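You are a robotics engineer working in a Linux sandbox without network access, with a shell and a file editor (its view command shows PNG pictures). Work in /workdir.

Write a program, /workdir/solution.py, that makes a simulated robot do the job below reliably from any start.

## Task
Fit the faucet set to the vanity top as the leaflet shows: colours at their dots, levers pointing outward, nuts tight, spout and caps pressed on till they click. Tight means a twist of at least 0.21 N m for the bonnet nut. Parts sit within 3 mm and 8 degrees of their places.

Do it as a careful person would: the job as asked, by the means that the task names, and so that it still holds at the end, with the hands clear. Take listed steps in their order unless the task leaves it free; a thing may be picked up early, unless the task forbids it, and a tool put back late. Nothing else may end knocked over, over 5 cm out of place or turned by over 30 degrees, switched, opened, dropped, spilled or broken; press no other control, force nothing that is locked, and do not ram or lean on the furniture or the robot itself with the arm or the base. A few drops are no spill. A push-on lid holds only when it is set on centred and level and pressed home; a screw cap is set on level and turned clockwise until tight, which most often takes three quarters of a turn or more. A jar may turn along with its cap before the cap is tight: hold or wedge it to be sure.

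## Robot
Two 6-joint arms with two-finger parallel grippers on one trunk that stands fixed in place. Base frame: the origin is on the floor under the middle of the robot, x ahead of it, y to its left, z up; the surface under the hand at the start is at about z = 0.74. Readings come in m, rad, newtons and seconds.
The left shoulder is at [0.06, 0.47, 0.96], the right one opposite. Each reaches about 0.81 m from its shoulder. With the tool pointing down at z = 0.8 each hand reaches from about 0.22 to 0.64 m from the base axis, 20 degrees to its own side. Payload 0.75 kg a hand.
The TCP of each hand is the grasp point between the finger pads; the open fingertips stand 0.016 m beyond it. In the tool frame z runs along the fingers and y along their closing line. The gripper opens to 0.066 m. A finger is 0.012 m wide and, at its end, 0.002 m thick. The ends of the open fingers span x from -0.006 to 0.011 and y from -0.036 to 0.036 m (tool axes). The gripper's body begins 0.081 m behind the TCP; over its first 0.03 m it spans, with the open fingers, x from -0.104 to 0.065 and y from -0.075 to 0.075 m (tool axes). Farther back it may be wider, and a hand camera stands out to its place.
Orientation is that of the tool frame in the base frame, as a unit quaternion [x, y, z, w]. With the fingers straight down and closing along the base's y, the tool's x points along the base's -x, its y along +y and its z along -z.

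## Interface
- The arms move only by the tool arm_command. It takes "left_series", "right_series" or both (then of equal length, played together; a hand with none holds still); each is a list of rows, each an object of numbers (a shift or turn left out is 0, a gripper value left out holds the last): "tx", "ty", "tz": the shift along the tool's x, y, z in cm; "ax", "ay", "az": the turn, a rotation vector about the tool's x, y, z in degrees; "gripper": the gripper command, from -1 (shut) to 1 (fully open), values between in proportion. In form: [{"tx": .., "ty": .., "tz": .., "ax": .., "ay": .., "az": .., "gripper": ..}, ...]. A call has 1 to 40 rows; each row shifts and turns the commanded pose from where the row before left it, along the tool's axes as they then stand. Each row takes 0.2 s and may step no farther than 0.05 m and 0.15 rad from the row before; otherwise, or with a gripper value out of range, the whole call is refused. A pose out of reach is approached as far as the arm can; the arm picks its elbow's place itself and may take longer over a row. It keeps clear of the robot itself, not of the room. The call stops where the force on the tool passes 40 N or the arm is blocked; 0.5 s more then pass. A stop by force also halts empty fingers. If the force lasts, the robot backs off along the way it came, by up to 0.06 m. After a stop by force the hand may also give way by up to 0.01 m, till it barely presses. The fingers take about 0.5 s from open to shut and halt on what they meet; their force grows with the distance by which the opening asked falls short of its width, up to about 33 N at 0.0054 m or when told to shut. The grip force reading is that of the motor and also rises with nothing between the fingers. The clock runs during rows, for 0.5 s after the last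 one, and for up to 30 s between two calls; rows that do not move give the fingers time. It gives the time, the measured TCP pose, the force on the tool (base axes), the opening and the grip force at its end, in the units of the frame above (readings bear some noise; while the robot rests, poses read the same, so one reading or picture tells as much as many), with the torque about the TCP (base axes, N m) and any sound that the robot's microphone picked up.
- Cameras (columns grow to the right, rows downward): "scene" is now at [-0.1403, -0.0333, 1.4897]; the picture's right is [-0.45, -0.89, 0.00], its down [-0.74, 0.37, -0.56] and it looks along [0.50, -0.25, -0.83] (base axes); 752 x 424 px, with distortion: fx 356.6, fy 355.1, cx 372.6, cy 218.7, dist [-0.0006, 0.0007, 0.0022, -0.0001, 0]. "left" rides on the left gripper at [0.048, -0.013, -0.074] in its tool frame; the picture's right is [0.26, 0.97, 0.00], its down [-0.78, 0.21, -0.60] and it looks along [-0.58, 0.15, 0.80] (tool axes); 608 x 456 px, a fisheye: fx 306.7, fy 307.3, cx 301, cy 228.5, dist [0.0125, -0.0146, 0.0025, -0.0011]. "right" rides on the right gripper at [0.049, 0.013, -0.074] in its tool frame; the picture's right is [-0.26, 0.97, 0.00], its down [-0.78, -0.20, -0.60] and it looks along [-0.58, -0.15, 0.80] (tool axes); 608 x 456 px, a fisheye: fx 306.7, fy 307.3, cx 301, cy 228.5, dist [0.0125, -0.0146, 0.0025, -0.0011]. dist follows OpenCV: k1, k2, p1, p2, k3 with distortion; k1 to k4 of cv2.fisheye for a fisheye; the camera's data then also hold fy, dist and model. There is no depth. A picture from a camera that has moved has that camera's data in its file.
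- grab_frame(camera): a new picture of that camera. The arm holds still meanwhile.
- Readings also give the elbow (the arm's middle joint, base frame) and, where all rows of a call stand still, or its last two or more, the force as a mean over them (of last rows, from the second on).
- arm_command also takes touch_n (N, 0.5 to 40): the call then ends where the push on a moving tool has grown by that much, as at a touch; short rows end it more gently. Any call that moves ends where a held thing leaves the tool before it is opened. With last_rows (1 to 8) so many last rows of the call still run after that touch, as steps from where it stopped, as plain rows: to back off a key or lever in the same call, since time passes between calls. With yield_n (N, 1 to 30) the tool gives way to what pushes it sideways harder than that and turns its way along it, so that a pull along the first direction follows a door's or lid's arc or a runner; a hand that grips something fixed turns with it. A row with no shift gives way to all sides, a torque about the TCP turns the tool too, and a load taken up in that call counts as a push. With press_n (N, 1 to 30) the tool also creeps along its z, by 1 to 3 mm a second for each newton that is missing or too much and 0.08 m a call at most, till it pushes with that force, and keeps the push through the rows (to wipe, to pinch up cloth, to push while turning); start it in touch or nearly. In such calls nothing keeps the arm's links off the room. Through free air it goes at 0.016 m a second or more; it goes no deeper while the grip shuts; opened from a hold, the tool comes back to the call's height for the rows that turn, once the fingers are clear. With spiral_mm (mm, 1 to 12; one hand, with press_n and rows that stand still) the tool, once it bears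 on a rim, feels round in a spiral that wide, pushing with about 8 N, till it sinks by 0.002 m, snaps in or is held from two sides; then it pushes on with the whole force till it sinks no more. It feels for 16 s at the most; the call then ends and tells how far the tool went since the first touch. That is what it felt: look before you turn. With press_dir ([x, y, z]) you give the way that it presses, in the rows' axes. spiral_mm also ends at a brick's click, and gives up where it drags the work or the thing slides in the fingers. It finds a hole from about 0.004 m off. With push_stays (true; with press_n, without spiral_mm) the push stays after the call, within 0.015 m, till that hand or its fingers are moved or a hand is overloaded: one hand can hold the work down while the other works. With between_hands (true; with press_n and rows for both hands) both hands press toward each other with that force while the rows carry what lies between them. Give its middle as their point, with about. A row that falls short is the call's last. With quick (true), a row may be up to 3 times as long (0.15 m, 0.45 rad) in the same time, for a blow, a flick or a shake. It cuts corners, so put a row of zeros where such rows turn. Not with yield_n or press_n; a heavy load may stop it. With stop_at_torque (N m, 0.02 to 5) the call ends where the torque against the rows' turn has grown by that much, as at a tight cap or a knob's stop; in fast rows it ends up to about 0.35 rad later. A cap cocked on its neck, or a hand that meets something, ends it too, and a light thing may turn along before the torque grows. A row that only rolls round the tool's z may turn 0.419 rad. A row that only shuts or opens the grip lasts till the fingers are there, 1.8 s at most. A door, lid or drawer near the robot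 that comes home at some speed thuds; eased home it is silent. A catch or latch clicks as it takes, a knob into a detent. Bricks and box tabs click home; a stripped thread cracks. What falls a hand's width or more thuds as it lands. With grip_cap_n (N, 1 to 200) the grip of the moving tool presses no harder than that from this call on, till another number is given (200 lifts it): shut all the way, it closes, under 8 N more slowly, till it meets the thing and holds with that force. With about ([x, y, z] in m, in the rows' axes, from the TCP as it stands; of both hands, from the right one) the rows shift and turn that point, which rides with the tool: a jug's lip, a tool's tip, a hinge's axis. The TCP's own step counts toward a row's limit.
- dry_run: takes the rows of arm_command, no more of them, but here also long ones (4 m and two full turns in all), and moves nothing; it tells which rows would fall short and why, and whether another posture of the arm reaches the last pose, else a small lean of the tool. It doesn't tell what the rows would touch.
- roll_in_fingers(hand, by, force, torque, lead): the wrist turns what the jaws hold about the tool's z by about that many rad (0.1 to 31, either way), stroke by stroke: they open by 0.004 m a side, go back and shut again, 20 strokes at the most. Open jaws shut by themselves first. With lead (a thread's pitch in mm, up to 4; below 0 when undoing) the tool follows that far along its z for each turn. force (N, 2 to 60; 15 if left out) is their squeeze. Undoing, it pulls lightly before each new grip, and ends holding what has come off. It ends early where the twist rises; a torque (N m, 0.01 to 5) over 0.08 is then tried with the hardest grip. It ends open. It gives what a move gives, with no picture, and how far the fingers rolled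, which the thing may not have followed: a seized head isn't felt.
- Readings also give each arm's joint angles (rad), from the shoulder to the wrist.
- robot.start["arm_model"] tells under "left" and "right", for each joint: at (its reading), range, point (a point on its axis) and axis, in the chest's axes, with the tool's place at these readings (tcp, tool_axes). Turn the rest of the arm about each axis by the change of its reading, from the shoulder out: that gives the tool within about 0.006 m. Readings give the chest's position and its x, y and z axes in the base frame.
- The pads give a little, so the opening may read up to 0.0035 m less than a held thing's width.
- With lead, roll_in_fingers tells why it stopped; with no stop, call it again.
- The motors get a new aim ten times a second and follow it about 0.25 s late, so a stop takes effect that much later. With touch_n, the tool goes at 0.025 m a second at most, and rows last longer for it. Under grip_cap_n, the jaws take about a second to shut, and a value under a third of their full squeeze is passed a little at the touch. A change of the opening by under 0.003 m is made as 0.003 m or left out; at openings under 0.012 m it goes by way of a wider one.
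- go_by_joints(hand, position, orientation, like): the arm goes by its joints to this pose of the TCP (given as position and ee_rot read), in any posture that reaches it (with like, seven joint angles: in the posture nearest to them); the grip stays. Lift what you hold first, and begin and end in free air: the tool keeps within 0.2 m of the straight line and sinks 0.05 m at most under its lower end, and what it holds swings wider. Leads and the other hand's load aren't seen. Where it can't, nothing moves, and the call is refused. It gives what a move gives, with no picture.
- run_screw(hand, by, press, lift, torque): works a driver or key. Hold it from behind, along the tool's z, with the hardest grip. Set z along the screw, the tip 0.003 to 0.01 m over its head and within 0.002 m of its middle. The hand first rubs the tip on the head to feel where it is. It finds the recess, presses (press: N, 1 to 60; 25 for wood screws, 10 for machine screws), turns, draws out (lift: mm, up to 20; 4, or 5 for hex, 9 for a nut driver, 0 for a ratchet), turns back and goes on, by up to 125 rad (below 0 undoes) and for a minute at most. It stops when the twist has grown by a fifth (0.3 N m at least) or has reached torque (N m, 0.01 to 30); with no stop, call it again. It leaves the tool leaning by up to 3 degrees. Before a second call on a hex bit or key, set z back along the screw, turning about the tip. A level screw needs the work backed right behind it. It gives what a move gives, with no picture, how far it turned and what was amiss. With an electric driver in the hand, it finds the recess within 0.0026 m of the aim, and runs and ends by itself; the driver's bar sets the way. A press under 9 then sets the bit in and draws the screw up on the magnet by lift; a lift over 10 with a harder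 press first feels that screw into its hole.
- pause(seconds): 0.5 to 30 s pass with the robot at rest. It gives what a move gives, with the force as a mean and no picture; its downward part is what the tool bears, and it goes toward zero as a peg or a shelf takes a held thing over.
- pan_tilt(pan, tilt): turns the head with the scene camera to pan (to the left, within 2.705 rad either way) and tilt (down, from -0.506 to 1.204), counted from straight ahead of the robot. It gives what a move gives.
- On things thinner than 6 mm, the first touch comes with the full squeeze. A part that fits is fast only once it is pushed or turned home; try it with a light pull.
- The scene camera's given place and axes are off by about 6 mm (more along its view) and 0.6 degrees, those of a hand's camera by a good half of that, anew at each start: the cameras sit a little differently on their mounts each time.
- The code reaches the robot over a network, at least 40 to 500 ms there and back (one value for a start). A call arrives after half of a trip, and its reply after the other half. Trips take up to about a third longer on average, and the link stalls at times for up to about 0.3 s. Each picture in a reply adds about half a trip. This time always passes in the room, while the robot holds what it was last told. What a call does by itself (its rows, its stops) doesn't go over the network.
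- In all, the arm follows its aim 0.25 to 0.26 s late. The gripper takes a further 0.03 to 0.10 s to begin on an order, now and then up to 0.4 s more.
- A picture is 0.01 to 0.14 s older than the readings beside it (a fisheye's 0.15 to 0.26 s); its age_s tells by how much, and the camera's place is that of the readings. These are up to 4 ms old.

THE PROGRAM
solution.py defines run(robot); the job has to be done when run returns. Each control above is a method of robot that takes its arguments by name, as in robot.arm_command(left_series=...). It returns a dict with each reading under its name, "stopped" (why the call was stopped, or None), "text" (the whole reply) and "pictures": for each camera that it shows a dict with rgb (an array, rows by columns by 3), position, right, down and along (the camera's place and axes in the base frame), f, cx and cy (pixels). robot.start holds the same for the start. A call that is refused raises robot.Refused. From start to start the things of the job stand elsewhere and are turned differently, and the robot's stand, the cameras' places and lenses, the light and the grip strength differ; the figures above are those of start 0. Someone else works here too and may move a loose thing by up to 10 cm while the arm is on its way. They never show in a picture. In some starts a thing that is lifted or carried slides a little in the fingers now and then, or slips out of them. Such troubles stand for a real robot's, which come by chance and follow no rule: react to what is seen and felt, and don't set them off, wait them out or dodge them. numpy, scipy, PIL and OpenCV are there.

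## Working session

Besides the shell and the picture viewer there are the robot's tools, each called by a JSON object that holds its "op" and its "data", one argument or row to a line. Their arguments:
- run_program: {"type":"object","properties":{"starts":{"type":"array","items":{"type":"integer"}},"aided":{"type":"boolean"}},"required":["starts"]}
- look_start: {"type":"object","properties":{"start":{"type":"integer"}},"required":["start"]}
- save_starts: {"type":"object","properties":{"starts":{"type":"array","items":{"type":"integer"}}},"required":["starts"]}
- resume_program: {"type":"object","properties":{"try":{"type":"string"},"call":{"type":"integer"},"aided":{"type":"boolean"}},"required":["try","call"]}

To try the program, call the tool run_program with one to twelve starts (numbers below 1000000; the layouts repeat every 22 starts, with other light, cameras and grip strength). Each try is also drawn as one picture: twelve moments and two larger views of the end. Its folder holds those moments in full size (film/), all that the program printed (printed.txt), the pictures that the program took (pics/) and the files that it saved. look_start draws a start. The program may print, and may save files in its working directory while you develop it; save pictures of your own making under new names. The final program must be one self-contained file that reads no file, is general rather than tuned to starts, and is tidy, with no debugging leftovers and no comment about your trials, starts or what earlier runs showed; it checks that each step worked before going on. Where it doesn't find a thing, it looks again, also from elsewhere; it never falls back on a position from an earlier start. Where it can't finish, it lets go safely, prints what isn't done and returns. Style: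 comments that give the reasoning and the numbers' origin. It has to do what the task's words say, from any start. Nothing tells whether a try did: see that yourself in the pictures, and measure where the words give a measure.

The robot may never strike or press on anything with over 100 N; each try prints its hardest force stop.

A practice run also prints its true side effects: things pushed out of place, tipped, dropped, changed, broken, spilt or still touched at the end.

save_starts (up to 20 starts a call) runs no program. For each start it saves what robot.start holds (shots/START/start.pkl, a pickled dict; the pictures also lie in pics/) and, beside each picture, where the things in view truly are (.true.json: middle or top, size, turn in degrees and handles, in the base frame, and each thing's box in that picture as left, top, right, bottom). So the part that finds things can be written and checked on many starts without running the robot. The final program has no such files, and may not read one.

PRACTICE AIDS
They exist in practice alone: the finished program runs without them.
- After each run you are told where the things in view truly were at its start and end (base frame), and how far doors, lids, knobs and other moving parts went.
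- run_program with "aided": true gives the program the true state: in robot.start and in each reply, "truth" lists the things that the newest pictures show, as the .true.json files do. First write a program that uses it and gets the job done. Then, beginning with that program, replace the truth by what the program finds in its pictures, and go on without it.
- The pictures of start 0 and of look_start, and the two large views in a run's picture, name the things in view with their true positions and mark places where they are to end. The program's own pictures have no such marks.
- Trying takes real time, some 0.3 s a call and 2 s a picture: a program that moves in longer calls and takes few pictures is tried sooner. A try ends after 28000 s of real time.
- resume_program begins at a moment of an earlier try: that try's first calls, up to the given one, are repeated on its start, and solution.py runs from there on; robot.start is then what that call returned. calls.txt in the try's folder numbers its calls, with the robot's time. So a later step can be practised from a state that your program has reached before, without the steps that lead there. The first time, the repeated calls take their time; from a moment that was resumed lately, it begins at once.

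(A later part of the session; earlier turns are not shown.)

```bash
cd /workdir && cat src/e_arm.py; cat dev/tr.py dev/d7.py dev/o.sh
```

```text
# ---------------------------------------------------------------- arms

class Trouble(Exception):
    """A step didn't work; it may be tried again."""


class Astray(Trouble):
    """A part has to be looked for, round the place where it last was."""

    def __init__(self, part, place, why):
        super().__init__(f'the {part.kind.name} {why}')
        self.part, self.place = part, place


ROW = 0.2   # seconds
# The joints act as springs with friction. How far each gives (rad per N m), and the torque at
# which it starts to move backward and forward, are measured in free air.
GIVE = np.array([0.008, 0.0064, 0.0052, 0.012, 0.012, 0.03])
FRICTION = np.array([[-0.3, -1.9, -1.35, -0.08, -0.3, -0.04], [0.3, 1.15, 1.35, 0.08, 0.3, 0.04]])
BEARING = GIVE * FRICTION[1] * [0, 1, 0, 0, 0, 0]   # the lead with which the hand is about to sink
PITCHING = np.array([0, 1, 1, 0, 1, 0], bool)   # the joints whose torque stands out from the noise
# How far the true arm may differ from its model: six joint zeros, two link lengths, and the
# twists of its foot and of its hand.
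ARM_DOUBT = block_diag(np.diag(np.repeat([0.7, 2.2], 3) * DEG) ** 2, np.eye(2) * (2 * MM) ** 2,
                       spread(6 * MM, 2 * MM, 0.3 * DEG), spread(1 * MM, 1.5 * MM, 0.3 * DEG))
# Silhouette edges of a finger and corners of its blade and root, in mm in the tool frame with y
# counted from its gripping face; triangulated from the hand cameras at several openings.
FINGER_EDGES = (((-0.5, 0.0, 17.5), (-22.8, 6.1, -44.5), 24), ((9.0, 0.3, 16.1), (3.6, 0.1, 15.8), 6),
                ((8.7, 2.7, 15.9), (16.4, 18.4, -22.0), 24))
FINGER_BLADE = np.array([(11, 0, 16), (1.5, 0, 16), (10, 2.5, 16), (22, 5.5, -38), (20, 24.5, -37),
                         (-25, 6.6, -51), (-25, 25, -51)]) * MM
FINGER_ROOT = np.array([(x, y, z) for y in (6.5, 25) for x, z in
                        ((22, -39), (27, -43), (28, -49), (21, -59), (20, -81), (-20, -81), (-25, -53))]) * MM


def fingers(points, opening):
    return [(points + Y * opening / 2) * [1, side, 1] for side in (1, -1)]


def about_y(angle):
    c, s = np.cos(angle), np.sin(angle)
    return np.array([[c, 0, s], [0, 1, 0], [-s, 0, c]])


def about_z(angle):
    c, s = np.cos(angle), np.sin(angle)
    return np.array([[c, -s, 0], [s, c, 0], [0, 0, 1]])


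class Chain:
    """Kinematics of a turning foot, shoulder, elbow and three-axis wrist, with their errors."""

    def __init__(self, shoulder, lengths, crook, errors):
        self.zeros = errors[:6]
        self.upper, self.fore = lengths[:2] + errors[6:8]
        self.crook = crook
        self.foot = Pose(shoulder).nudged(errors[8:14])
        self.hand = Pose(Z * lengths[2]).nudged(errors[14:20])
        self.from_foot, self.from_hand = self.foot.inv, self.hand.inv

    def pose(self, joints):
        q = joints + self.zeros
        plane = about_z(q[0])
        forearm = plane @ about_y(q[1] + q[2])
        wrist = plane @ about_y(q[1] + self.crook)[:, 2] * self.upper + forearm[:, 2] * self.fore
        return self.foot @ Pose(wrist, forearm @ about_z(q[3]) @ about_y(q[4]) @ about_z(q[5])) @ self.hand

    def joints(self, pose, like=np.zeros(6)):
        """The elbow-up joint angles for a tool pose, or None if it is too far. Of the wrist's two
        ways to bend, it takes the one that is more like the given posture."""
        wrist = self.from_foot @ pose @ self.from_hand
        far = norm(wrist.p)
        if not 0.12 < far < self.upper + self.fore:
            return None
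        slope = np.arccos(wrist.p[2] / far)
        upper = slope - np.arccos((far ** 2 + self.upper ** 2 - self.fore ** 2) / (2 * far * self.upper))
        fore = slope + np.arccos((far ** 2 + self.fore ** 2 - self.upper ** 2) / (2 * far * self.fore))
        R = (about_z(heading(wrist.p)) @ about_y(fore)).T @ wrist.R
        way = 1 if np.cos(heading(R[:, 2]) - like[3]) > 0 else -1
        return np.array([heading(wrist.p), upper - self.crook, fore - upper + self.crook, heading(way * R[:, 2]),
                         way * np.arccos(np.clip(R[2, 2], -1, 1)), heading(way * R[2] * [-1, 1, 0])]) - self.zeros

    def jacobian(self, joints, point=(0, 0, 0)):
        """Shift of a point of the tool and turn of the tool, per turn of each joint."""
        here = self.pose(joints)
        moved = [self.pose(joints + step) for step in np.eye(6) * 1e-5]
        return np.transpose([np.r_[m(point) - here(point), turn_of(m.R @ here.R.T)] for m in moved]) / 1e-5


def camera_of(picture):
    axes = Rotation.from_matrix(np.c_[picture['right'], picture['down'], picture['along']])
    return Pose(picture['position'], axes.as_matrix())


class Arm:
    """One arm with its hand and camera. Poses are true ones, as far as calibration knows them."""

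    def __init__(self, robot, side):
        self.robot, self.side = robot, side
        model = robot.start['arm_model'][side]
        self.signs = np.ones(6) if side == 'right' else np.array([-1, 1, 1, -1, 1, -1])
        self.limits = np.delete(model['range'], 2, 0).T
        shoulder, elbow, wrist = np.array(model['point'])[[1, 3, 5]]
        self.shoulder = shoulder + robot.start['chest position']
        outward = about_z(self.signs[0] * model['at'][0])[:, 0]
        crook = np.arctan2((elbow - shoulder) @ outward, (elbow - shoulder)[2]) - model['at'][1]
        self.build = self.shoulder, norm([elbow - shoulder, wrist - elbow, model['tcp'] - wrist]), crook
        self.errors = np.zeros(len(ARM_DOUBT))
        self.nominal = self.chain = Chain(*self.build, self.errors)
        self.drift = np.zeros(6)   # the way each joint was last driven, or 0 if that isn't known
        self.load = self.held = self.grip = None   # the part in hand, its pose there, and the grip on it
        self.clicked = False
        self.read(robot.start)
        self.mount = self.read_mount = self.pose.inv @ camera_of(robot.start['pictures'][side])

    def read(self, reply):
        self.reply = reply
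        reading = {key[len(self.side) + 1:]: value for key, value in reply.items() if key.startswith(self.side)}
        # The joints and the turn read to about 0.6 mrad, the position to 0.08 mm: all are merged.
        q = np.delete(reading['joint angles'], 2) * self.signs
        pose, weights = self.nominal.pose(q), np.repeat([0.6 / 0.08, 1], 3)
        off = np.r_[reading['position'] - pose.p, turn_of(Rotation.from_quat(reading['ee_rot']).as_matrix() @ pose.R.T)]
        slopes = self.nominal.jacobian(q) * weights[:, None]
        self.q = q + np.linalg.solve(slopes.T @ slopes + np.eye(6), slopes.T @ (off * weights))
        self.force = np.array(reading.get('mean force', reading['force']))
        self.torque, self.opening = np.array(reading['ft_torque']), reading['gripper_width']
        self.clicked |= bool(re.search('heard:.*(snap|click)', reply['text']))

    @property
    def pose(self):
        return self.chain.pose(self.q)

    def bearing(self, point):
        return heading(np.asarray(point) - self.shoulder)

    def reach(self, pose, margin=0.0, like=np.zeros(6)):
        """Joint angles for the pose, if it keeps this far (rad) from stops and singular postures."""
        q = self.chain.joints(pose, like)
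        if q is None or q[2] < self.chain.crook + 0.26 + margin or abs(q[4]) < 0.1 + margin:
            return None
        return q if np.all((q > self.limits[0] + 0.03 + margin) & (q < self.limits[1] - 0.03 - margin)) else None

    def effort(self):
        """What each motor exerts beyond gravity. The force reading is reckoned from just that."""
        axes = self.nominal.jacobian(self.q, self.nominal.from_hand.p)
        felt = -np.r_[self.force @ axes[:3, :3], self.torque @ axes[3:, 3:]]
        return np.where(PITCHING, felt, 0.7 * self.drift * FRICTION[1])

    def aim(self):
        """Where the motors aim. Against an obstacle they stiffen to over twice their free rate."""
        effort = self.effort()
        free = np.clip(effort, *1.7 * FRICTION)
        return self.q + GIVE * (free + 0.4 * (effort - free))

    def push(self):
        """How hard the shoulder bears down at the hand, beyond its own friction."""
        return (self.effort()[1] - FRICTION[1, 1]) / norm((self.pose.p - self.shoulder)[:2])

    def free_push(self):
        """The push as it reads while the hand sinks freely. It reads less as long as the shoulder rests."""
        return np.clip(self.push(), 0.5, 2)

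    def send(self, rows, **options):
        for first in range(0, len(rows), 40):
            series = {self.side + '_series': rows[first:first + 40]}
            self.read(self.robot.arm_command(**series, **options))
            if self.load and (self.opening < self.grip.width / 2 or 'left the tool' in self.reply['text']):
                raise Astray(self.load, self.pose.p, 'slipped out of the fingers')
            if self.reply['stopped']:
                break
        return self.reply['stopped']

    def drive(self, aims, rest=2, **options):
        """Takes the motors' aim through these joint angles; the first is where it stands now."""
        poses = [self.nominal.pose(aim) for aim in aims]
        rows = []
        for a, b in zip(poses, poses[1:]):
            twist = a.twist_to(b)
            count = int(max(norm(twist[:3]) / 0.048, norm(twist[3:]) / 0.145)) + 1
            for i in range(count):
                step = np.r_[twist[:3] @ turn(twist[3:] * i / count) * 100, twist[3:] / DEG] / count
                rows.append(dict(zip(('tx', 'ty', 'tz', 'ax', 'ay', 'az'), step.tolist())))
        stopped = self.send(rows + [{'tz': 0.0}] * rest, **options)
        if stopped and not options:
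            raise Trouble(f'the {self.side} hand was stopped: {stopped}')
        return stopped

    def follow(self, path, steady=False, **options):
        """Takes the joints along a path, each aim leading by what that joint's friction needs.
        In a steady move, a joint that goes on as before is taken to have its lead already."""
        effort, last, aims = np.clip(self.effort(), *1.7 * FRICTION), self.q, [self.aim()]
        kept = (aims[0] - last - GIVE * effort) * steady
        for q in path:
            way = np.sign(q - last) * (np.abs(q - last) > 0.0007)
            starts = (way != 0) & ((way != self.drift) | (not steady))
            effort = np.where(starts, np.where(way > 0, FRICTION[1], FRICTION[0]) * (0.7 if steady else 1), effort)
            last, self.drift = np.where(way, q, last), np.where(way, way, self.drift)
            aims.append(last + GIVE * effort + kept)
        return self.drive(aims, **options)

    def line(self, start, goal, speed):
        """Joint angles, a row apart, along a straight line."""
        twist = start.twist_to(goal)
        count = int(max(norm(twist[:3]) / (ROW * speed), norm(twist[3:]) / 0.1)) + 1
        path = [self.reach(start.nudged(twist * (i + 1) / count), like=self.q) for i in range(count)]
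        if any(q is None for q in path):
            raise Trouble(f'the {self.side} hand cannot reach')
        return path

    def sweep(self, start, end, speed=0.17):
        """Joint angles, a row apart, with all joints turning evenly."""
        places = [self.chain.pose(q).p for q in np.linspace(start, end, 5)]
        count = int(max(norm(np.diff(places, axis=0)).sum() / (ROW * speed), norm((end - start)[3:]) / 0.125)) + 2
        return list(np.linspace(start, end, count)[1:])

    def move(self, goal, speed=0.08, **options):
        return self.follow(self.line(self.pose, goal, speed), **options)

    def veer(self, aside, point):
        """The turn of the joints that shifts a point of the tool aside. That is left to the
        wrist, which has far less friction than shoulder and elbow."""
        slopes = self.chain.jacobian(self.q, point)[:2] * [0, 0, 0, 1, 1, 0]
        return np.linalg.solve(slopes.T @ slopes + 0.003 * np.eye(6), slopes.T @ aside[:2])

    def inch(self, step, aside, point):
        path = self.line(self.pose, self.pose.shifted(step), 0.015)
        self.follow(path + self.veer(aside, point), steady=True)

    def bear(self, more, aside, point):
        """Adds so many newtons to a plumb push at a point of the tool. Aiming lower instead
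        would tip the hand, as the wrist would go on while the shoulder is held up."""
        aim, levers = self.aim(), self.chain.jacobian(self.q, point)[2]
        self.drive([aim, aim - 0.6 * GIVE * levers * more + self.veer(aside, point)], rest=1)

    def ease(self, goal, point, tries=2):
        """Comes down to the goal from above, so that the friction stays the same, and steers a
        point of the tool onto its place."""
        for above in (12 * MM, 9 * MM):
            off = goal(point) - self.pose(point)
            if norm(off[:2]) > 2.5 * MM or off[2] < -above - 6 * MM or norm(self.pose.twist_to(goal)[3:]) > 1.2 * DEG:
                self.move(goal.shifted(Z * above))
        for _ in range(8):
            off = goal(point) - self.pose(point)
            trace('ease', self, off)
            if off[2] > -1 * MM or self.push() > 7:
                break
            self.inch(Z * max(off[2], -4 * MM), 0.7 * off, point)
        if off[2] > 2.2 * MM and tries > 1:   # a joint has broken loose with a jerk
            self.move(goal.shifted(Z * 14 * MM))
            self.ease(goal, point, tries - 1)

    def relax(self):
        """Takes the strain out of the joints, so that the hand won't jump when it lets go."""
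        self.drive([self.aim(), self.q + BEARING / 2])

    def open(self, opening=OPEN):
        self.send([{'gripper': float(min(2 * opening / OPEN - 1, 1))}] + [{'tz': 0.0}] * 2)

    def shut(self, force):
        if force < 7:   # fingers that graze the table would stall under so light a cap
            self.send([{'gripper': float(2 * self.grip.width / OPEN - 1)}, {'tz': 0.0}], grip_cap_n=12)
        self.send([{'gripper': -1.0}] + [{'tz': 0.0}] * 3, grip_cap_n=float(force))
        if self.opening > self.grip.width:   # a light grip closes slowly
            self.send([{'tz': 0.0}] * 6)

    def nudge(self, change):
        self.errors = self.errors + change
        self.chain = Chain(*self.build, self.errors)

    def snap(self):
        picture = self.robot.grab_frame(camera=self.side)['pictures'][self.side]
        return picture, self.nominal.joints(camera_of(picture) @ self.read_mount.inv, self.q), self.opening

    def find_mount(self, snaps):
        """Finds how the camera sits from where the fingers show. In the mean of several pictures
        they alone stay sharp."""
        picture, _, opening = snaps[0]
        mean = np.sqrt(np.mean([snap[0]['rgb'].astype(np.float32) ** 2 for snap in snaps], 0))
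        view = View({**picture, 'rgb': mean}, self.mount)
        view.grain = 100
        edges = Wire(*[line(*ends, count) for a, b, count in FINGER_EDGES
                       for ends in fingers(np.array([a, b]) * MM, opening)])
        match = view.fit(edges, Pose(), spread(3 * MM, 3 * MM, 0.2 * DEG, 0.2 * DEG),
                         reaches=(20, 14, 10, 6, 4, 2, 1.5, 1.2))
        if match.score < 0.6:
            raise Trouble(f'the {self.side} camera does not show the fingers')
        self.mount = match.pose.inv @ self.mount

    def look(self):
        return HandView(self, *self.snap())


class HandView(View):
    """A picture with the fingers masked, whose pose keeps up with the arm's calibration."""

    def __init__(self, arm, picture, q, opening):
        super().__init__(picture)
        self.arm, self.q, self.opening = arm, q, opening
        self.chain = self.colours = None
        for corners in fingers(FINGER_BLADE, opening) + fingers(FINGER_ROOT, opening):
            self.cover(self.hand(corners))

    @property
    def hand(self):
        return self.arm.chain.pose(self.q)

    @property
    def pose(self):
        if self.chain is not self.arm.chain:
            self.chain, self.camera = self.arm.chain, self.hand @ self.arm.mount
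        return self.camera
import rec,time,traceback
TR={'ims':[],'n':0,'low':[]}
def f1(v): return '('+' '.join('%.1f'%x for x in np.ravel(v))+')'
def f0(v): return '('+' '.join('%.0f'%x for x in np.ravel(v))+')'
def keep(view,items,label):
    os.makedirs('tr',exist_ok=True);TR['n']+=1
    try: cv2.imwrite('tr/%04d_%s.png'%(TR['r'].n,label.split()[0]),crop(view,items,250,label='            '+label,pad=1.6))
    except Exception: pass
RUNS=('lower','turn','wiggle','press')
def trace(w,*a):
    n=TR['r'].n
    if w=='FAIL':
        if isinstance(a[0],ValueError): traceback.print_exc(limit=-3,file=sys.stdout)
        TR['fails']=TR.get('fails',0)+1+3*('nowhere' in str(a[0]) or 'not found' in str(a[0]))
        if TR['fails']>TR.get('maxfail',7): raise RuntimeError('too many: '+str(a[0]))
    if w=='hunt' and not TR.get('go') or w in('sight','vanity') and not TR.get('go') or w=='ease' and a[1][2]<-.001: return
    if w=='lower': TR['low'].append((-a[1]*1000,a[0].push()));return
    if TR['low']:
        L=TR['low'];TR['low']=[]
        print('\n' if TR.get('last') in RUNS else '',n,'  lower',len(L),'free %.1f'%L[0][1],'max %.1f'%max(norm(o[:2]) for o,p in L),*[f1(o)+'%.0f'%p for o,p in L[-3:]]);TR['last']=None
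    if w!=TR.get('last') and TR.get('last') in RUNS: print()
    if w in RUNS or w=='ease':
        if w!=TR.get('last'): print(n,' ',w,end=' ')
        print('%.0f:%.0f'%(norm(a[1][:2])*1000,a[0].torque[2]*100) if w=='turn' else f1(-a[1]*1000)+'%.0f'%a[0].push(),end=' ')
    elif w=='hunt': print(n,'  hunt',a[0].name,*['%.2f/%.2f%s'%(*r[:2],f0(np.r_[r[2].middle*1000,np.arccos(np.clip(r[2].pose.axis[2],-1,1))/DEG])) for r in a[1][:3]])
    elif w=='sight':
        v,t,m=a;print(n,'  sight',t.kind.name,'%.2f/%.2f'%(m.score,m.seen),f1((m.pose.p-t.pose.p)*1000));keep(v,[(Exposed(t.kind.shape,t.sunk),m.pose)],'see %.2f'%m.score)
    elif w=='vanity':
        v,t,m=a;print(n,'  vanity %.2f/%.2f'%(m.score,m.seen),f1(((m.pose@t.pose.inv)(v.hand.p)-v.hand.p)*1000))
    elif w=='hand':
        v,t,m=a;h=v.arm.held;pickle.dump(dict(n=n,kind=t.kind.name,mount=(v.arm.mount.p,v.arm.mount.R),held=(h.p,h.R),hand=(v.hand.p,v.hand.R),opening=v.opening,pad=v.arm.grip.pad,side=v.arm.side),open('hand.pkl','ab'));g=v.hand.inv@(m.pose or v.hand@h);c=v.arm.grip.point
        print(n,'  hand %.2f/%.2f'%(m.score,m.seen),f1(g(c)*1000),'d',f1((g(c)-h(c))*1000),'rot',f1(turn_of(g.R@h.R.T)/DEG),'w%.1f'%(v.opening*1000));keep(v,[(t.kind.shape,v.hand@g)],'hand %.2f'%m.score)
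    elif w=='shut': print(n,' ',w,'%.1f of %.1f'%(a[0].opening*1000,a[1].width*1000),a[0].reply[a[0].side+'_grip_force'])
    elif w=='plan':
        p,c=a[:2];print(n,'PLAN',p.kind.name,f0(p.pose.p*1000),'cost',f1(a[2:]),'t%.0f'%time.process_time(),end=' ')
        print(*((c.arm.side,'g%g tilt %.0f/%.0f'%(c.grip.cost,np.arctan2(-c.grasp.R[2,0],-c.grasp.R[2,2])/DEG,np.arcsin(c.grasp.R[2,1])/DEG),'q',f1(c.arm.chain.joints(p.pose@c.grasp)),f1(c.arm.chain.joints(c.end@c.grasp)),'to',f0(c.end.p*1000)) if c.arm else ()))
    elif w in HOOK: HOOK[w](*a)
    else: print(n,' ',w,*[f1(x) if isinstance(x,(np.ndarray,float)) else x for x in a])
    TR['last']=w
HOOK={}
def said(arm): return ' / '.join(l for l in arm.reply['text'].split('\n') if not l.startswith(('left_','right_','chest','head','clock','right joints','left joints')))
def begin(robot):
    cv2.setNumThreads(1);TR['r']=rec.Rec(robot);sys.stdout=open('out.txt','w',buffering=1);return TR['r'],int(os.getcwd().split('start')[-1].split('_')[0])
def resume(robot,path):
    job=load_state(path,robot)
    for a in job.arms: a.read(robot.start)
    TR['go']=1
    return job
def truth_near(p,r=.06):
    return '; '.join('%s %s t%s y%s'%(t['name'].split()[-1],f0(np.array(t['centre'])*1000),t['tilt'],t['yaw']) for t in TR['r'].last.get('truth',[]) if 'centre' in t and norm(np.array(t['centre'][:2])-p[:2])<r)
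def views_of(run,state,ns=None):
    job=load_state(f'/workdir/runs/{run}/{state}.pkl');L=rec.load(run);V={}
    for n in ns or range(int(state.split('_')[1])+1):
        if L[n][0]=='grab_frame':
            a=getattr(job,L[n][1]['camera']);pic=rec.decode(L[n][2])['pictures'][a.side];r=[l[2] for l in L[:n+1] if a.side+'_gripper_width' in l[2]][-1]
            V[n]=HandView(a,pic,a.nominal.joints(camera_of(pic)@a.read_mount.inv,np.delete(r[a.side+'_joint angles'],2)*a.signs),r[a.side+'_gripper_width']);V[n].raw=pic['rgb']
    return job,V
def state_after(run,n,before=False):
    S=sorted(int(f.split('_')[-1][:-4]) for f in glob.glob(f'/workdir/runs/{run}/done_*.pkl'))
    return 'done_%d'%(max(s for s in S if s<=n) if before else next((s for s in S if s>=n),S[-1]))
def observations(name):
    for o in pickle.load(open(f'/tmp/obs_{name}.pkl','rb')):
        v=View({**o['pic'],'rgb':cv2.imdecode(o['pic']['rgb'],1)},Pose(*o['cam']));v.clear=np.unpackbits(o['clear']).reshape(456,608);v.hand=Pose(*o['hand']);v.raw=cv2.imdecode(o['pic']['rgb'],1)
        yield o,v,Pose(*o['pose'])
exec(open('/workdir/dev/lib.py').read());exec(open('/workdir/dev/tr.py').read())
class R: n=0
TR['r']=R
def upgrade(job):
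    for p in job.scene.parts:
        if not hasattr(p,'clear'): p.clear={LEVER:.02,SPOUT:.04}.get(p.kind,max(p.sunk,0));p.holder=None
    job.astray=None;job.misses=[]
    for a in job.arms: a.clicked=False;a.grip=None
    return job
_t=trace
def trace(w,*a):
    if a[2]>float(os.environ.get('C',2.5)) or a[0].pose.p[2]>.84: _t(w,*a)
if __name__=='__main__':
 for f in sys.argv[1:]:
  job=upgrade(load_state(f));print(f)
  for kind,place,*yaw in steps(0):
    fit=FITS[kind];home=job.scene.vanity.pose@Pose(place+Z*fit.home,turn(Z*(yaw or [0])[0]))
    try:
      part=min((p for p in job.scene.parts if p.kind is kind and not p.fitted),key=lambda p:norm(p.pose.p-home.p));g=Stop(home.shifted(Z * (fit.rest - fit.home)), fit.clear - fit.rest)
      for i in range(3):
        c=Planner(job.scene,part,g,[]).next_carry();part.put(c.end)
        job.left.load=None
        if c.stop.aloft: job.left.load=part;job.left.grip=c.grip;job.left.held=c.grasp.inv;job.left.q=job.left.reach(c.end@c.grasp)
        if c.stop is g: break
    except (Trouble,ValueError) as e: print(e);job.left.load=None
    part.pose=home;part.fitted=True
o () 
{ 
    awk -v a=$2 -v b=$3 '{if($1+0>0)n=$1+0} n>=a&&n<=b' runs/$1/out.txt | cut -c1-${4:-200}
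}
```

```bash
cd /workdir && . dev/o.sh; o 029_start26 1150 1262 260; cat dev/d3.py; python3 dev/d3.py 029_start26 1157 1166 right; python3 dev/d3.py 029_start25 947 955 right; o 029_start25 939 1000 260
```

```text
1150   vanity 0.63/0.77 (0.2 -0.3 0.2)
1150   sight lift pin 0.60/1.00 (-0.3 0.1 -0.4)
1150   sits (-0.3 0.4 -0.4) (-0.4 -0.1 0.0)
1150   done lift pin | pin (617 -250 869) t0 y59.0
1150 PLAN spout (729 -657 758) cost (1.9) t126 right g0 tilt 40/0 q (-0.4 1.0 0.8 0.5 0.7 -0.6) (0.5 0.4 1.6 -0.5 0.6 0.9) to (572 -255 837)
1153   sight spout 0.89/0.40 (-1.8 0.4 0.8)
1158   ease (-1.3 -1.2 -0.2)1 1159   shut 26.8 of 27.0 32.7
1161   FAIL the right hand was stopped: stopped in row 8 (right hand): the force on the tool passed its limit at 40 N (the readings are from after the stop); the commanded pose is now the measured one
1161 PLAN spout (695 -646 882) cost (0.7) t126 right g0 tilt 40/-0 q (-0.4 0.9 0.5 0.3 1.2 -0.4) (0.5 0.4 1.6 -0.5 0.6 0.9) to (572 -255 837)
1163   hand 0.39/0.40 (16.8 0.1 16.1) d (14.0 0.1 13.3) rot (0.6 11.2 0.4) w27.1
1163   vanity 0.76/0.03 (0.0 0.1 -0.1)
1167   ease (-0.1 0.3 0.4)-1  1178   lower 11 free -0.5 max 5.3 (2.4 -0.4 8.3)0 (3.5 -0.5 6.1)1 (5.3 0.0 6.1)5
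1178   wiggle (2.3 1.1 5.2)4 (1.3 1.6 4.8)3 (-0.8 1.3 4.3)3 (-0.7 1.0 4.4)4 (-0.7 0.8 4.3)3 (-0.4 0.8 4.2)3 
 1184   lower 1 free 3.4 max 0.9 (-0.4 0.8 4.2)3
1184   wiggle (-2.1 0.6 3.7)4 (-2.0 -0.2 4.1)4 (-0.2 -1.1 4.5)3 (0.5 -1.8 4.7)2 (2.6 -1.3 5.1)4 (-0.2 0.4 4.4)4 
 1190   lower 1 free 4.2 max 0.5 (-0.2 0.4 4.4)4
1190   wiggle (-1.6 0.8 3.7)4 (-1.4 1.0 3.8)3 (-0.5 0.1 4.1)3 (1.1 -0.9 4.4)3 (1.6 -0.7 4.4)3 (0.5 0.5 4.0)5 
 1197   lower 1 free 5.1 max 0.7 (0.5 0.5 4.0)5
1197   hand 0.51/0.72 (6.7 0.3 12.0) d (-10.2 0.3 -4.1) rot (0.2 -17.4 0.1) w26.8
1197   vanity 0.76/0.03 (-0.2 -0.0 -0.1)
1201   ease (0.0 0.6 0.5)-0  1210   lower 9 free -0.5 max 3.8 (1.1 0.1 21.0)-0 (0.5 0.8 15.0)1 (3.1 2.2 14.7)6
1210   wiggle (0.7 1.7 14.1)2 (-1.9 0.4 13.2)2 (-0.7 -0.2 13.1)6 (-0.5 -0.8 13.3)4 (-0.4 -0.7 13.4)4 (0.3 -0.1 13.8)3 
 1216   lower 1 free 2.7 max 0.3 (0.3 -0.1 13.8)3
1216   wiggle (0.5 0.2 13.8)4 (0.3 0.1 13.9)3 (0.1 0.0 14.0)2 (0.2 -0.5 13.7)5 (0.3 -0.2 13.7)5 (0.3 0.2 13.7)4 
 1222   lower 1 free 4.3 max 0.4 (0.3 0.2 13.7)4
1222   wiggle (0.3 0.5 13.7)2 (-1.7 -0.3 13.1)3 (-1.0 -1.0 13.4)3 (2.9 0.1 13.9)4 (2.5 0.5 13.9)3 (-0.9 0.7 13.3)2 
 1228   lower 2 free 1.9 max 1.5 (-0.9 0.7 13.3)2 (0.0 1.5 13.3)8
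1228   FAIL the spout does not go on
1228 PLAN spout (572 -254 850) cost (0.5) t128 right g0 tilt 34/0 q (0.5 0.4 1.5 -0.3 0.8 0.7) (0.5 0.4 1.5 -0.3 0.7 0.7) to (572 -255 837)
1230   hand 0.51/0.77 (4.3 -0.0 10.9) d (-2.4 -0.3 -1.1) rot (0.4 -20.0 0.6) w26.8
1230   vanity 0.89/0.11 (-0.2 -0.1 -0.1)
1233   ease (-0.7 -0.6 -1.3)-9  1241   lower 8 free -8.7 max 0.9 (-0.8 -0.1 23.5)-8 (-0.2 0.0 17.8)-1 (0.4 0.4 15.4)5
1241   wiggle (0.2 0.3 15.3)3 (0.3 0.1 15.3)3 (0.3 -0.5 15.4)2 (0.4 -0.7 15.3)5 (0.4 -0.7 15.1)5 (0.3 -0.5 15.2)4 
 1247   lower 1 free 3.6 max 0.6 (0.3 -0.5 15.2)4
1247   wiggle (0.2 -0.2 15.0)4 (0.2 -0.3 15.1)2 (-0.9 -0.8 15.1)3 (-0.8 -0.9 15.1)4 (1.9 0.9 15.5)5 (1.5 1.1 15.7)3 
 1254   lower 2 free 2.6 max 2.3 (1.5 1.1 15.7)3 (1.9 1.3 15.5)7
1254   wiggle (1.2 1.5 15.4)3 (-1.5 0.4 14.4)1 (-1.8 -0.7 13.8)5 (-1.2 -1.3 14.0)5 (0.4 -0.6 14.5)6 (0.6 -0.0 14.8)4 
 1261   lower 1 free 4.2 max 0.6 (0.6 -0.0 14.8)4
1261   hand 0.64/0.65 (5.1 -0.3 9.0) d (0.9 -0.2 -1.9) rot (-0.0 -21.2 1.4) w26.8
1261   vanity 0.86/0.22 (-0.2 0.0 0.0)
1261   FAIL the right hand cannot reach
1261 PLAN spout (607 -249 897) cost (inf) t130 
1261   FAIL no way was found to carry the spout
1261 PLAN spout (607 -249 897) cost (inf) t130 
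1261   FAIL no way was found to carry the spout
1261 PLAN spout (607 -249 897) cost (inf) t130 
1261   FAIL no way was found to carry the spout
1261 PLAN spout (607 -249 897) cost (inf) t130 
1261   fail
Traceback (most recent call last):
  File "/workdir/src/m_job.py", line 364, in place
    self.set_on(self.fetch(part, goal))
                ~~~~~~~~~~^^^^^^^^^^^^
  File "/workdir/src/m_job.py", line 248, in fetch
    carry = Planner(self.scene, part, goal, self.misses).next_carry()
  File "/workdir/src/k_plan.py", line 183, in next_carry
    raise Trouble(f'no way was found to carry the {kind.name}')
<run_path>.Trouble: no way was found to carry the spout

During handling of the above exception, another exception occurred:

Traceback (most recent call last):
  File "/workdir/src/m_job.py", line 419, in fit
    part = self.persist(self.place, kind, home)
  File "/workdir/src/m_job.py", line 390, in persist
    trace('FAIL', trouble)
    ~~~~~^^^^^^^^^^^^^^^^^
  File "<string>", line 15, in trace
RuntimeError: too many: no way was found to carry the spout
exec(open('/workdir/dev/lib.py').read())
import rec
run=sys.argv[1];R=rec.Replay(run);side=sys.argv[4] if len(sys.argv)>4 else 'right';a=Arm(R,side)
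for i in range(int(sys.argv[2]),int(sys.argv[3])):
    n,k,r=R.L[i]
    if side+'_position' not in r: continue
    q0=a.q;P=a.nominal.pose(q0)
    for row in k.get(side+'_series',[]): P=P.nudged(np.r_[[row.get(x,0)/100 for x in('tx','ty','tz')],[row.get(x,0)*DEG for x in('ax','ay','az')]])
    a.read(r);np.set_printoptions(precision=1);c=a.nominal.joints(P);print(i,'cmd',(c-q0)*1000 if c is not None else None,'got',(a.q-q0)*1000,'F',a.force,end=' ');np.set_printoptions(precision=2);print('T',a.torque,'E',a.effort()[[1,2,4]])
1157 cmd [ 4.2 -8.8 23.5 -1.4 -9.5 -1. ] got [-1288.6   550.   -251.7   444.2  -947.2 -1506.7] F [ 0.3 -0.3  3.5] T [0.2  0.22 0.11] E [ 1.96  1.05 -0.31]
1158 cmd [ 0.   4.5  4.8  7.5 -7.8 -5.1] got [ -0.4   1.   13.    1.8 -12.   -2.8] F [ 3.4 -1.6  3.7] T [0.06 0.27 0.11] E [ 1.9   1.34 -0.29]
1159 cmd [-0.  0. -0. -0.  0.  0.] got [ -1.8   0.6   0.5  10.5   0.4 -11.4] F [-5.3  2.2  3.5] T [-0.22  0.04 -0.09] E [2.36 0.64 0.1 ]
1160 cmd [ -1.4 -72.6 -95.5 -49.  125.8  68.8] got [ -0.9 -35.4 -63.  -51.  113.3  74.6] F [  5.1  -2.1 -10.4] T [ 0.   -0.32 -0.1 ] E [-6.48 -2.88  0.31]
1161 cmd [ 856.6 -578.8  739.4 -783.4 -102.8 1302.8] got [  -2.1  -33.7 -258.2  -62.3  357.4  122.5] F [10.9 -3.   1.2] T [0.   0.22 0.04] E [-1.54 -0.21 -0.21]
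1162 cmd [ 862.3 -563.3 1000.  -748.4 -457.3 1193.9] got [ 877.9 -597.2  981.7 -796.9 -457.6 1205.4] F [-4.2  1.3 20.5] T [-0.42  0.38 -0.29] E [ 9.49  5.82 -0.62]
1164 cmd [  18.7  -93.9  148.7 -295.5 -165.5  300.6] got [   8.4  -45.7  167.5 -284.5 -159.4  314.9] F [ 7.5  5.3 -0.6] T [-0.03  0.18 -0.2 ] E [-1.88  0.74 -0.24]
1165 cmd [  9.9   0.1 -13.4 -21.7 -15.3  -3.3] got [ 10.1  -0.2  -0.3 -22.6 -10.4  -0.1] F [ 0.3  0.1 -5.5] T [-0.09  0.16 -0.21] E [-2.28 -1.52 -0.27]
947 cmd [  3.2  -5.9  20.3  -0.  -12.1   1.5] got [-1418.    698.6  -330.2   273.1  -698.6 -1680.7] F [ 1.3 -1.3  4.5] T [0.09 0.29 0.05] E [ 2.36  1.44 -0.29]
948 cmd [-0.   2.8  4.6 -2.1 -4.8 -2.6] got [ 0.3  3.5  2.4 -4.9 -2.5  0.5] F [ 1.  -0.6  4.3] T [0.27 0.23 0.05] E [ 2.31  1.35 -0.34]
949 cmd [-0. -0.  0.  0. -0. -0.] got [-0.2  1.2  1.2  0.1 -2.7  1.1] F [ 1.2 -1.2  5.2] T [0.02 0.37 0.04] E [ 2.73  1.62 -0.32]
950 cmd [  -0.1  -60.8 -125.6  -19.2  145.3   48.6] got [   0.2  -20.5 -100.9  -21.1  138.5   41.2] F [  5.3  -3.6 -10.2] T [-0.08 -0.38 -0.1 ] E [-6.55 -2.89  0.38]
951 cmd [ 965.3 -597.5  744.2 -451.4 -210.5 1315.7] got [  -3.8   -3.  -273.4  -17.2  313.5   93.6] F [ 6.2 -4.6  1.2] T [0.01 0.19 0.02] E [-1.   -0.1  -0.17]
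952 cmd [ 983.2 -611.9 1017.9 -464.6 -520.4 1238.3] got [ 995.8 -614.5 1027.9 -489.1 -520.  1253.2] F [0.4 0.5 1.3] T [-0.1   0.27 -0.09] E [ 0.41  0.41 -0.3 ]
954 cmd [-10.5 -18.6 -12.6  16.7 -11.2 -16.1] got [-8.  -0.2 -1.8  8.1 -9.6 -7.7] F [-2.6 -0.6 -5.7] T [-0.22  0.17 -0.06] E [-1.78 -1.82 -0.26]
939   vanity 0.62/0.75 (0.3 0.0 0.2)
939   sight lift pin 0.63/1.00 (0.7 0.2 -0.6)
939   sits (0.3 -1.0 -0.6) (1.4 -0.5 0.0)
939   done lift pin | pin (567 -301 869) t3 y1.0
939 PLAN spout (623 -748 758) cost (1.0) t88 right g0 tilt 24/0 q (-0.5 0.9 0.9 0.3 1.1 -0.8) (0.4 0.3 1.7 -0.3 0.8 0.6) to (527 -298 837)
942   sight spout 0.84/0.63 (0.3 0.8 0.9)
948   ease (0.0 -0.4 -0.2)2 949   shut 26.9 of 27.0 29.3
951   FAIL the right hand was stopped: stopped in row 7 (right hand): the force on the tool passed its limit at 40 N (the readings are from after the stop); the commanded pose is now the measured one
951 PLAN spout (601 -737 879) cost (0.3) t89 right g0 tilt 23/0 q (-0.5 0.8 0.5 0.2 1.5 -0.7) (0.4 0.3 1.7 -0.3 0.8 0.6) to (527 -298 837)
953   hand 0.70/0.84 (2.3 0.1 1.0) d (-1.5 0.1 -0.8) rot (0.0 -0.2 0.4) w26.9
953   vanity 0.87/0.13 (-0.2 -0.1 -0.1)
957   ease (-0.6 -0.6 0.3)-1  970   lower 14 free -0.9 max 3.2 (0.0 0.1 -2.2)-1 (1.3 0.4 -2.3)2 (3.2 0.5 -2.5)3
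971   press (-0.0 -0.0 -0.0)3 (0.0 -0.0 -0.2)6 (0.2 0.0 -0.2)7 (0.3 0.0 -0.3)10 (0.3 -0.0 -0.3)11 (0.3 0.1 -0.5)14 (-0.2 0.0 -1.5)13 
980   done spout | ring (528 -301 829) t0 y-122.0; sleeve (528 -300 839) t0 y148.0
```

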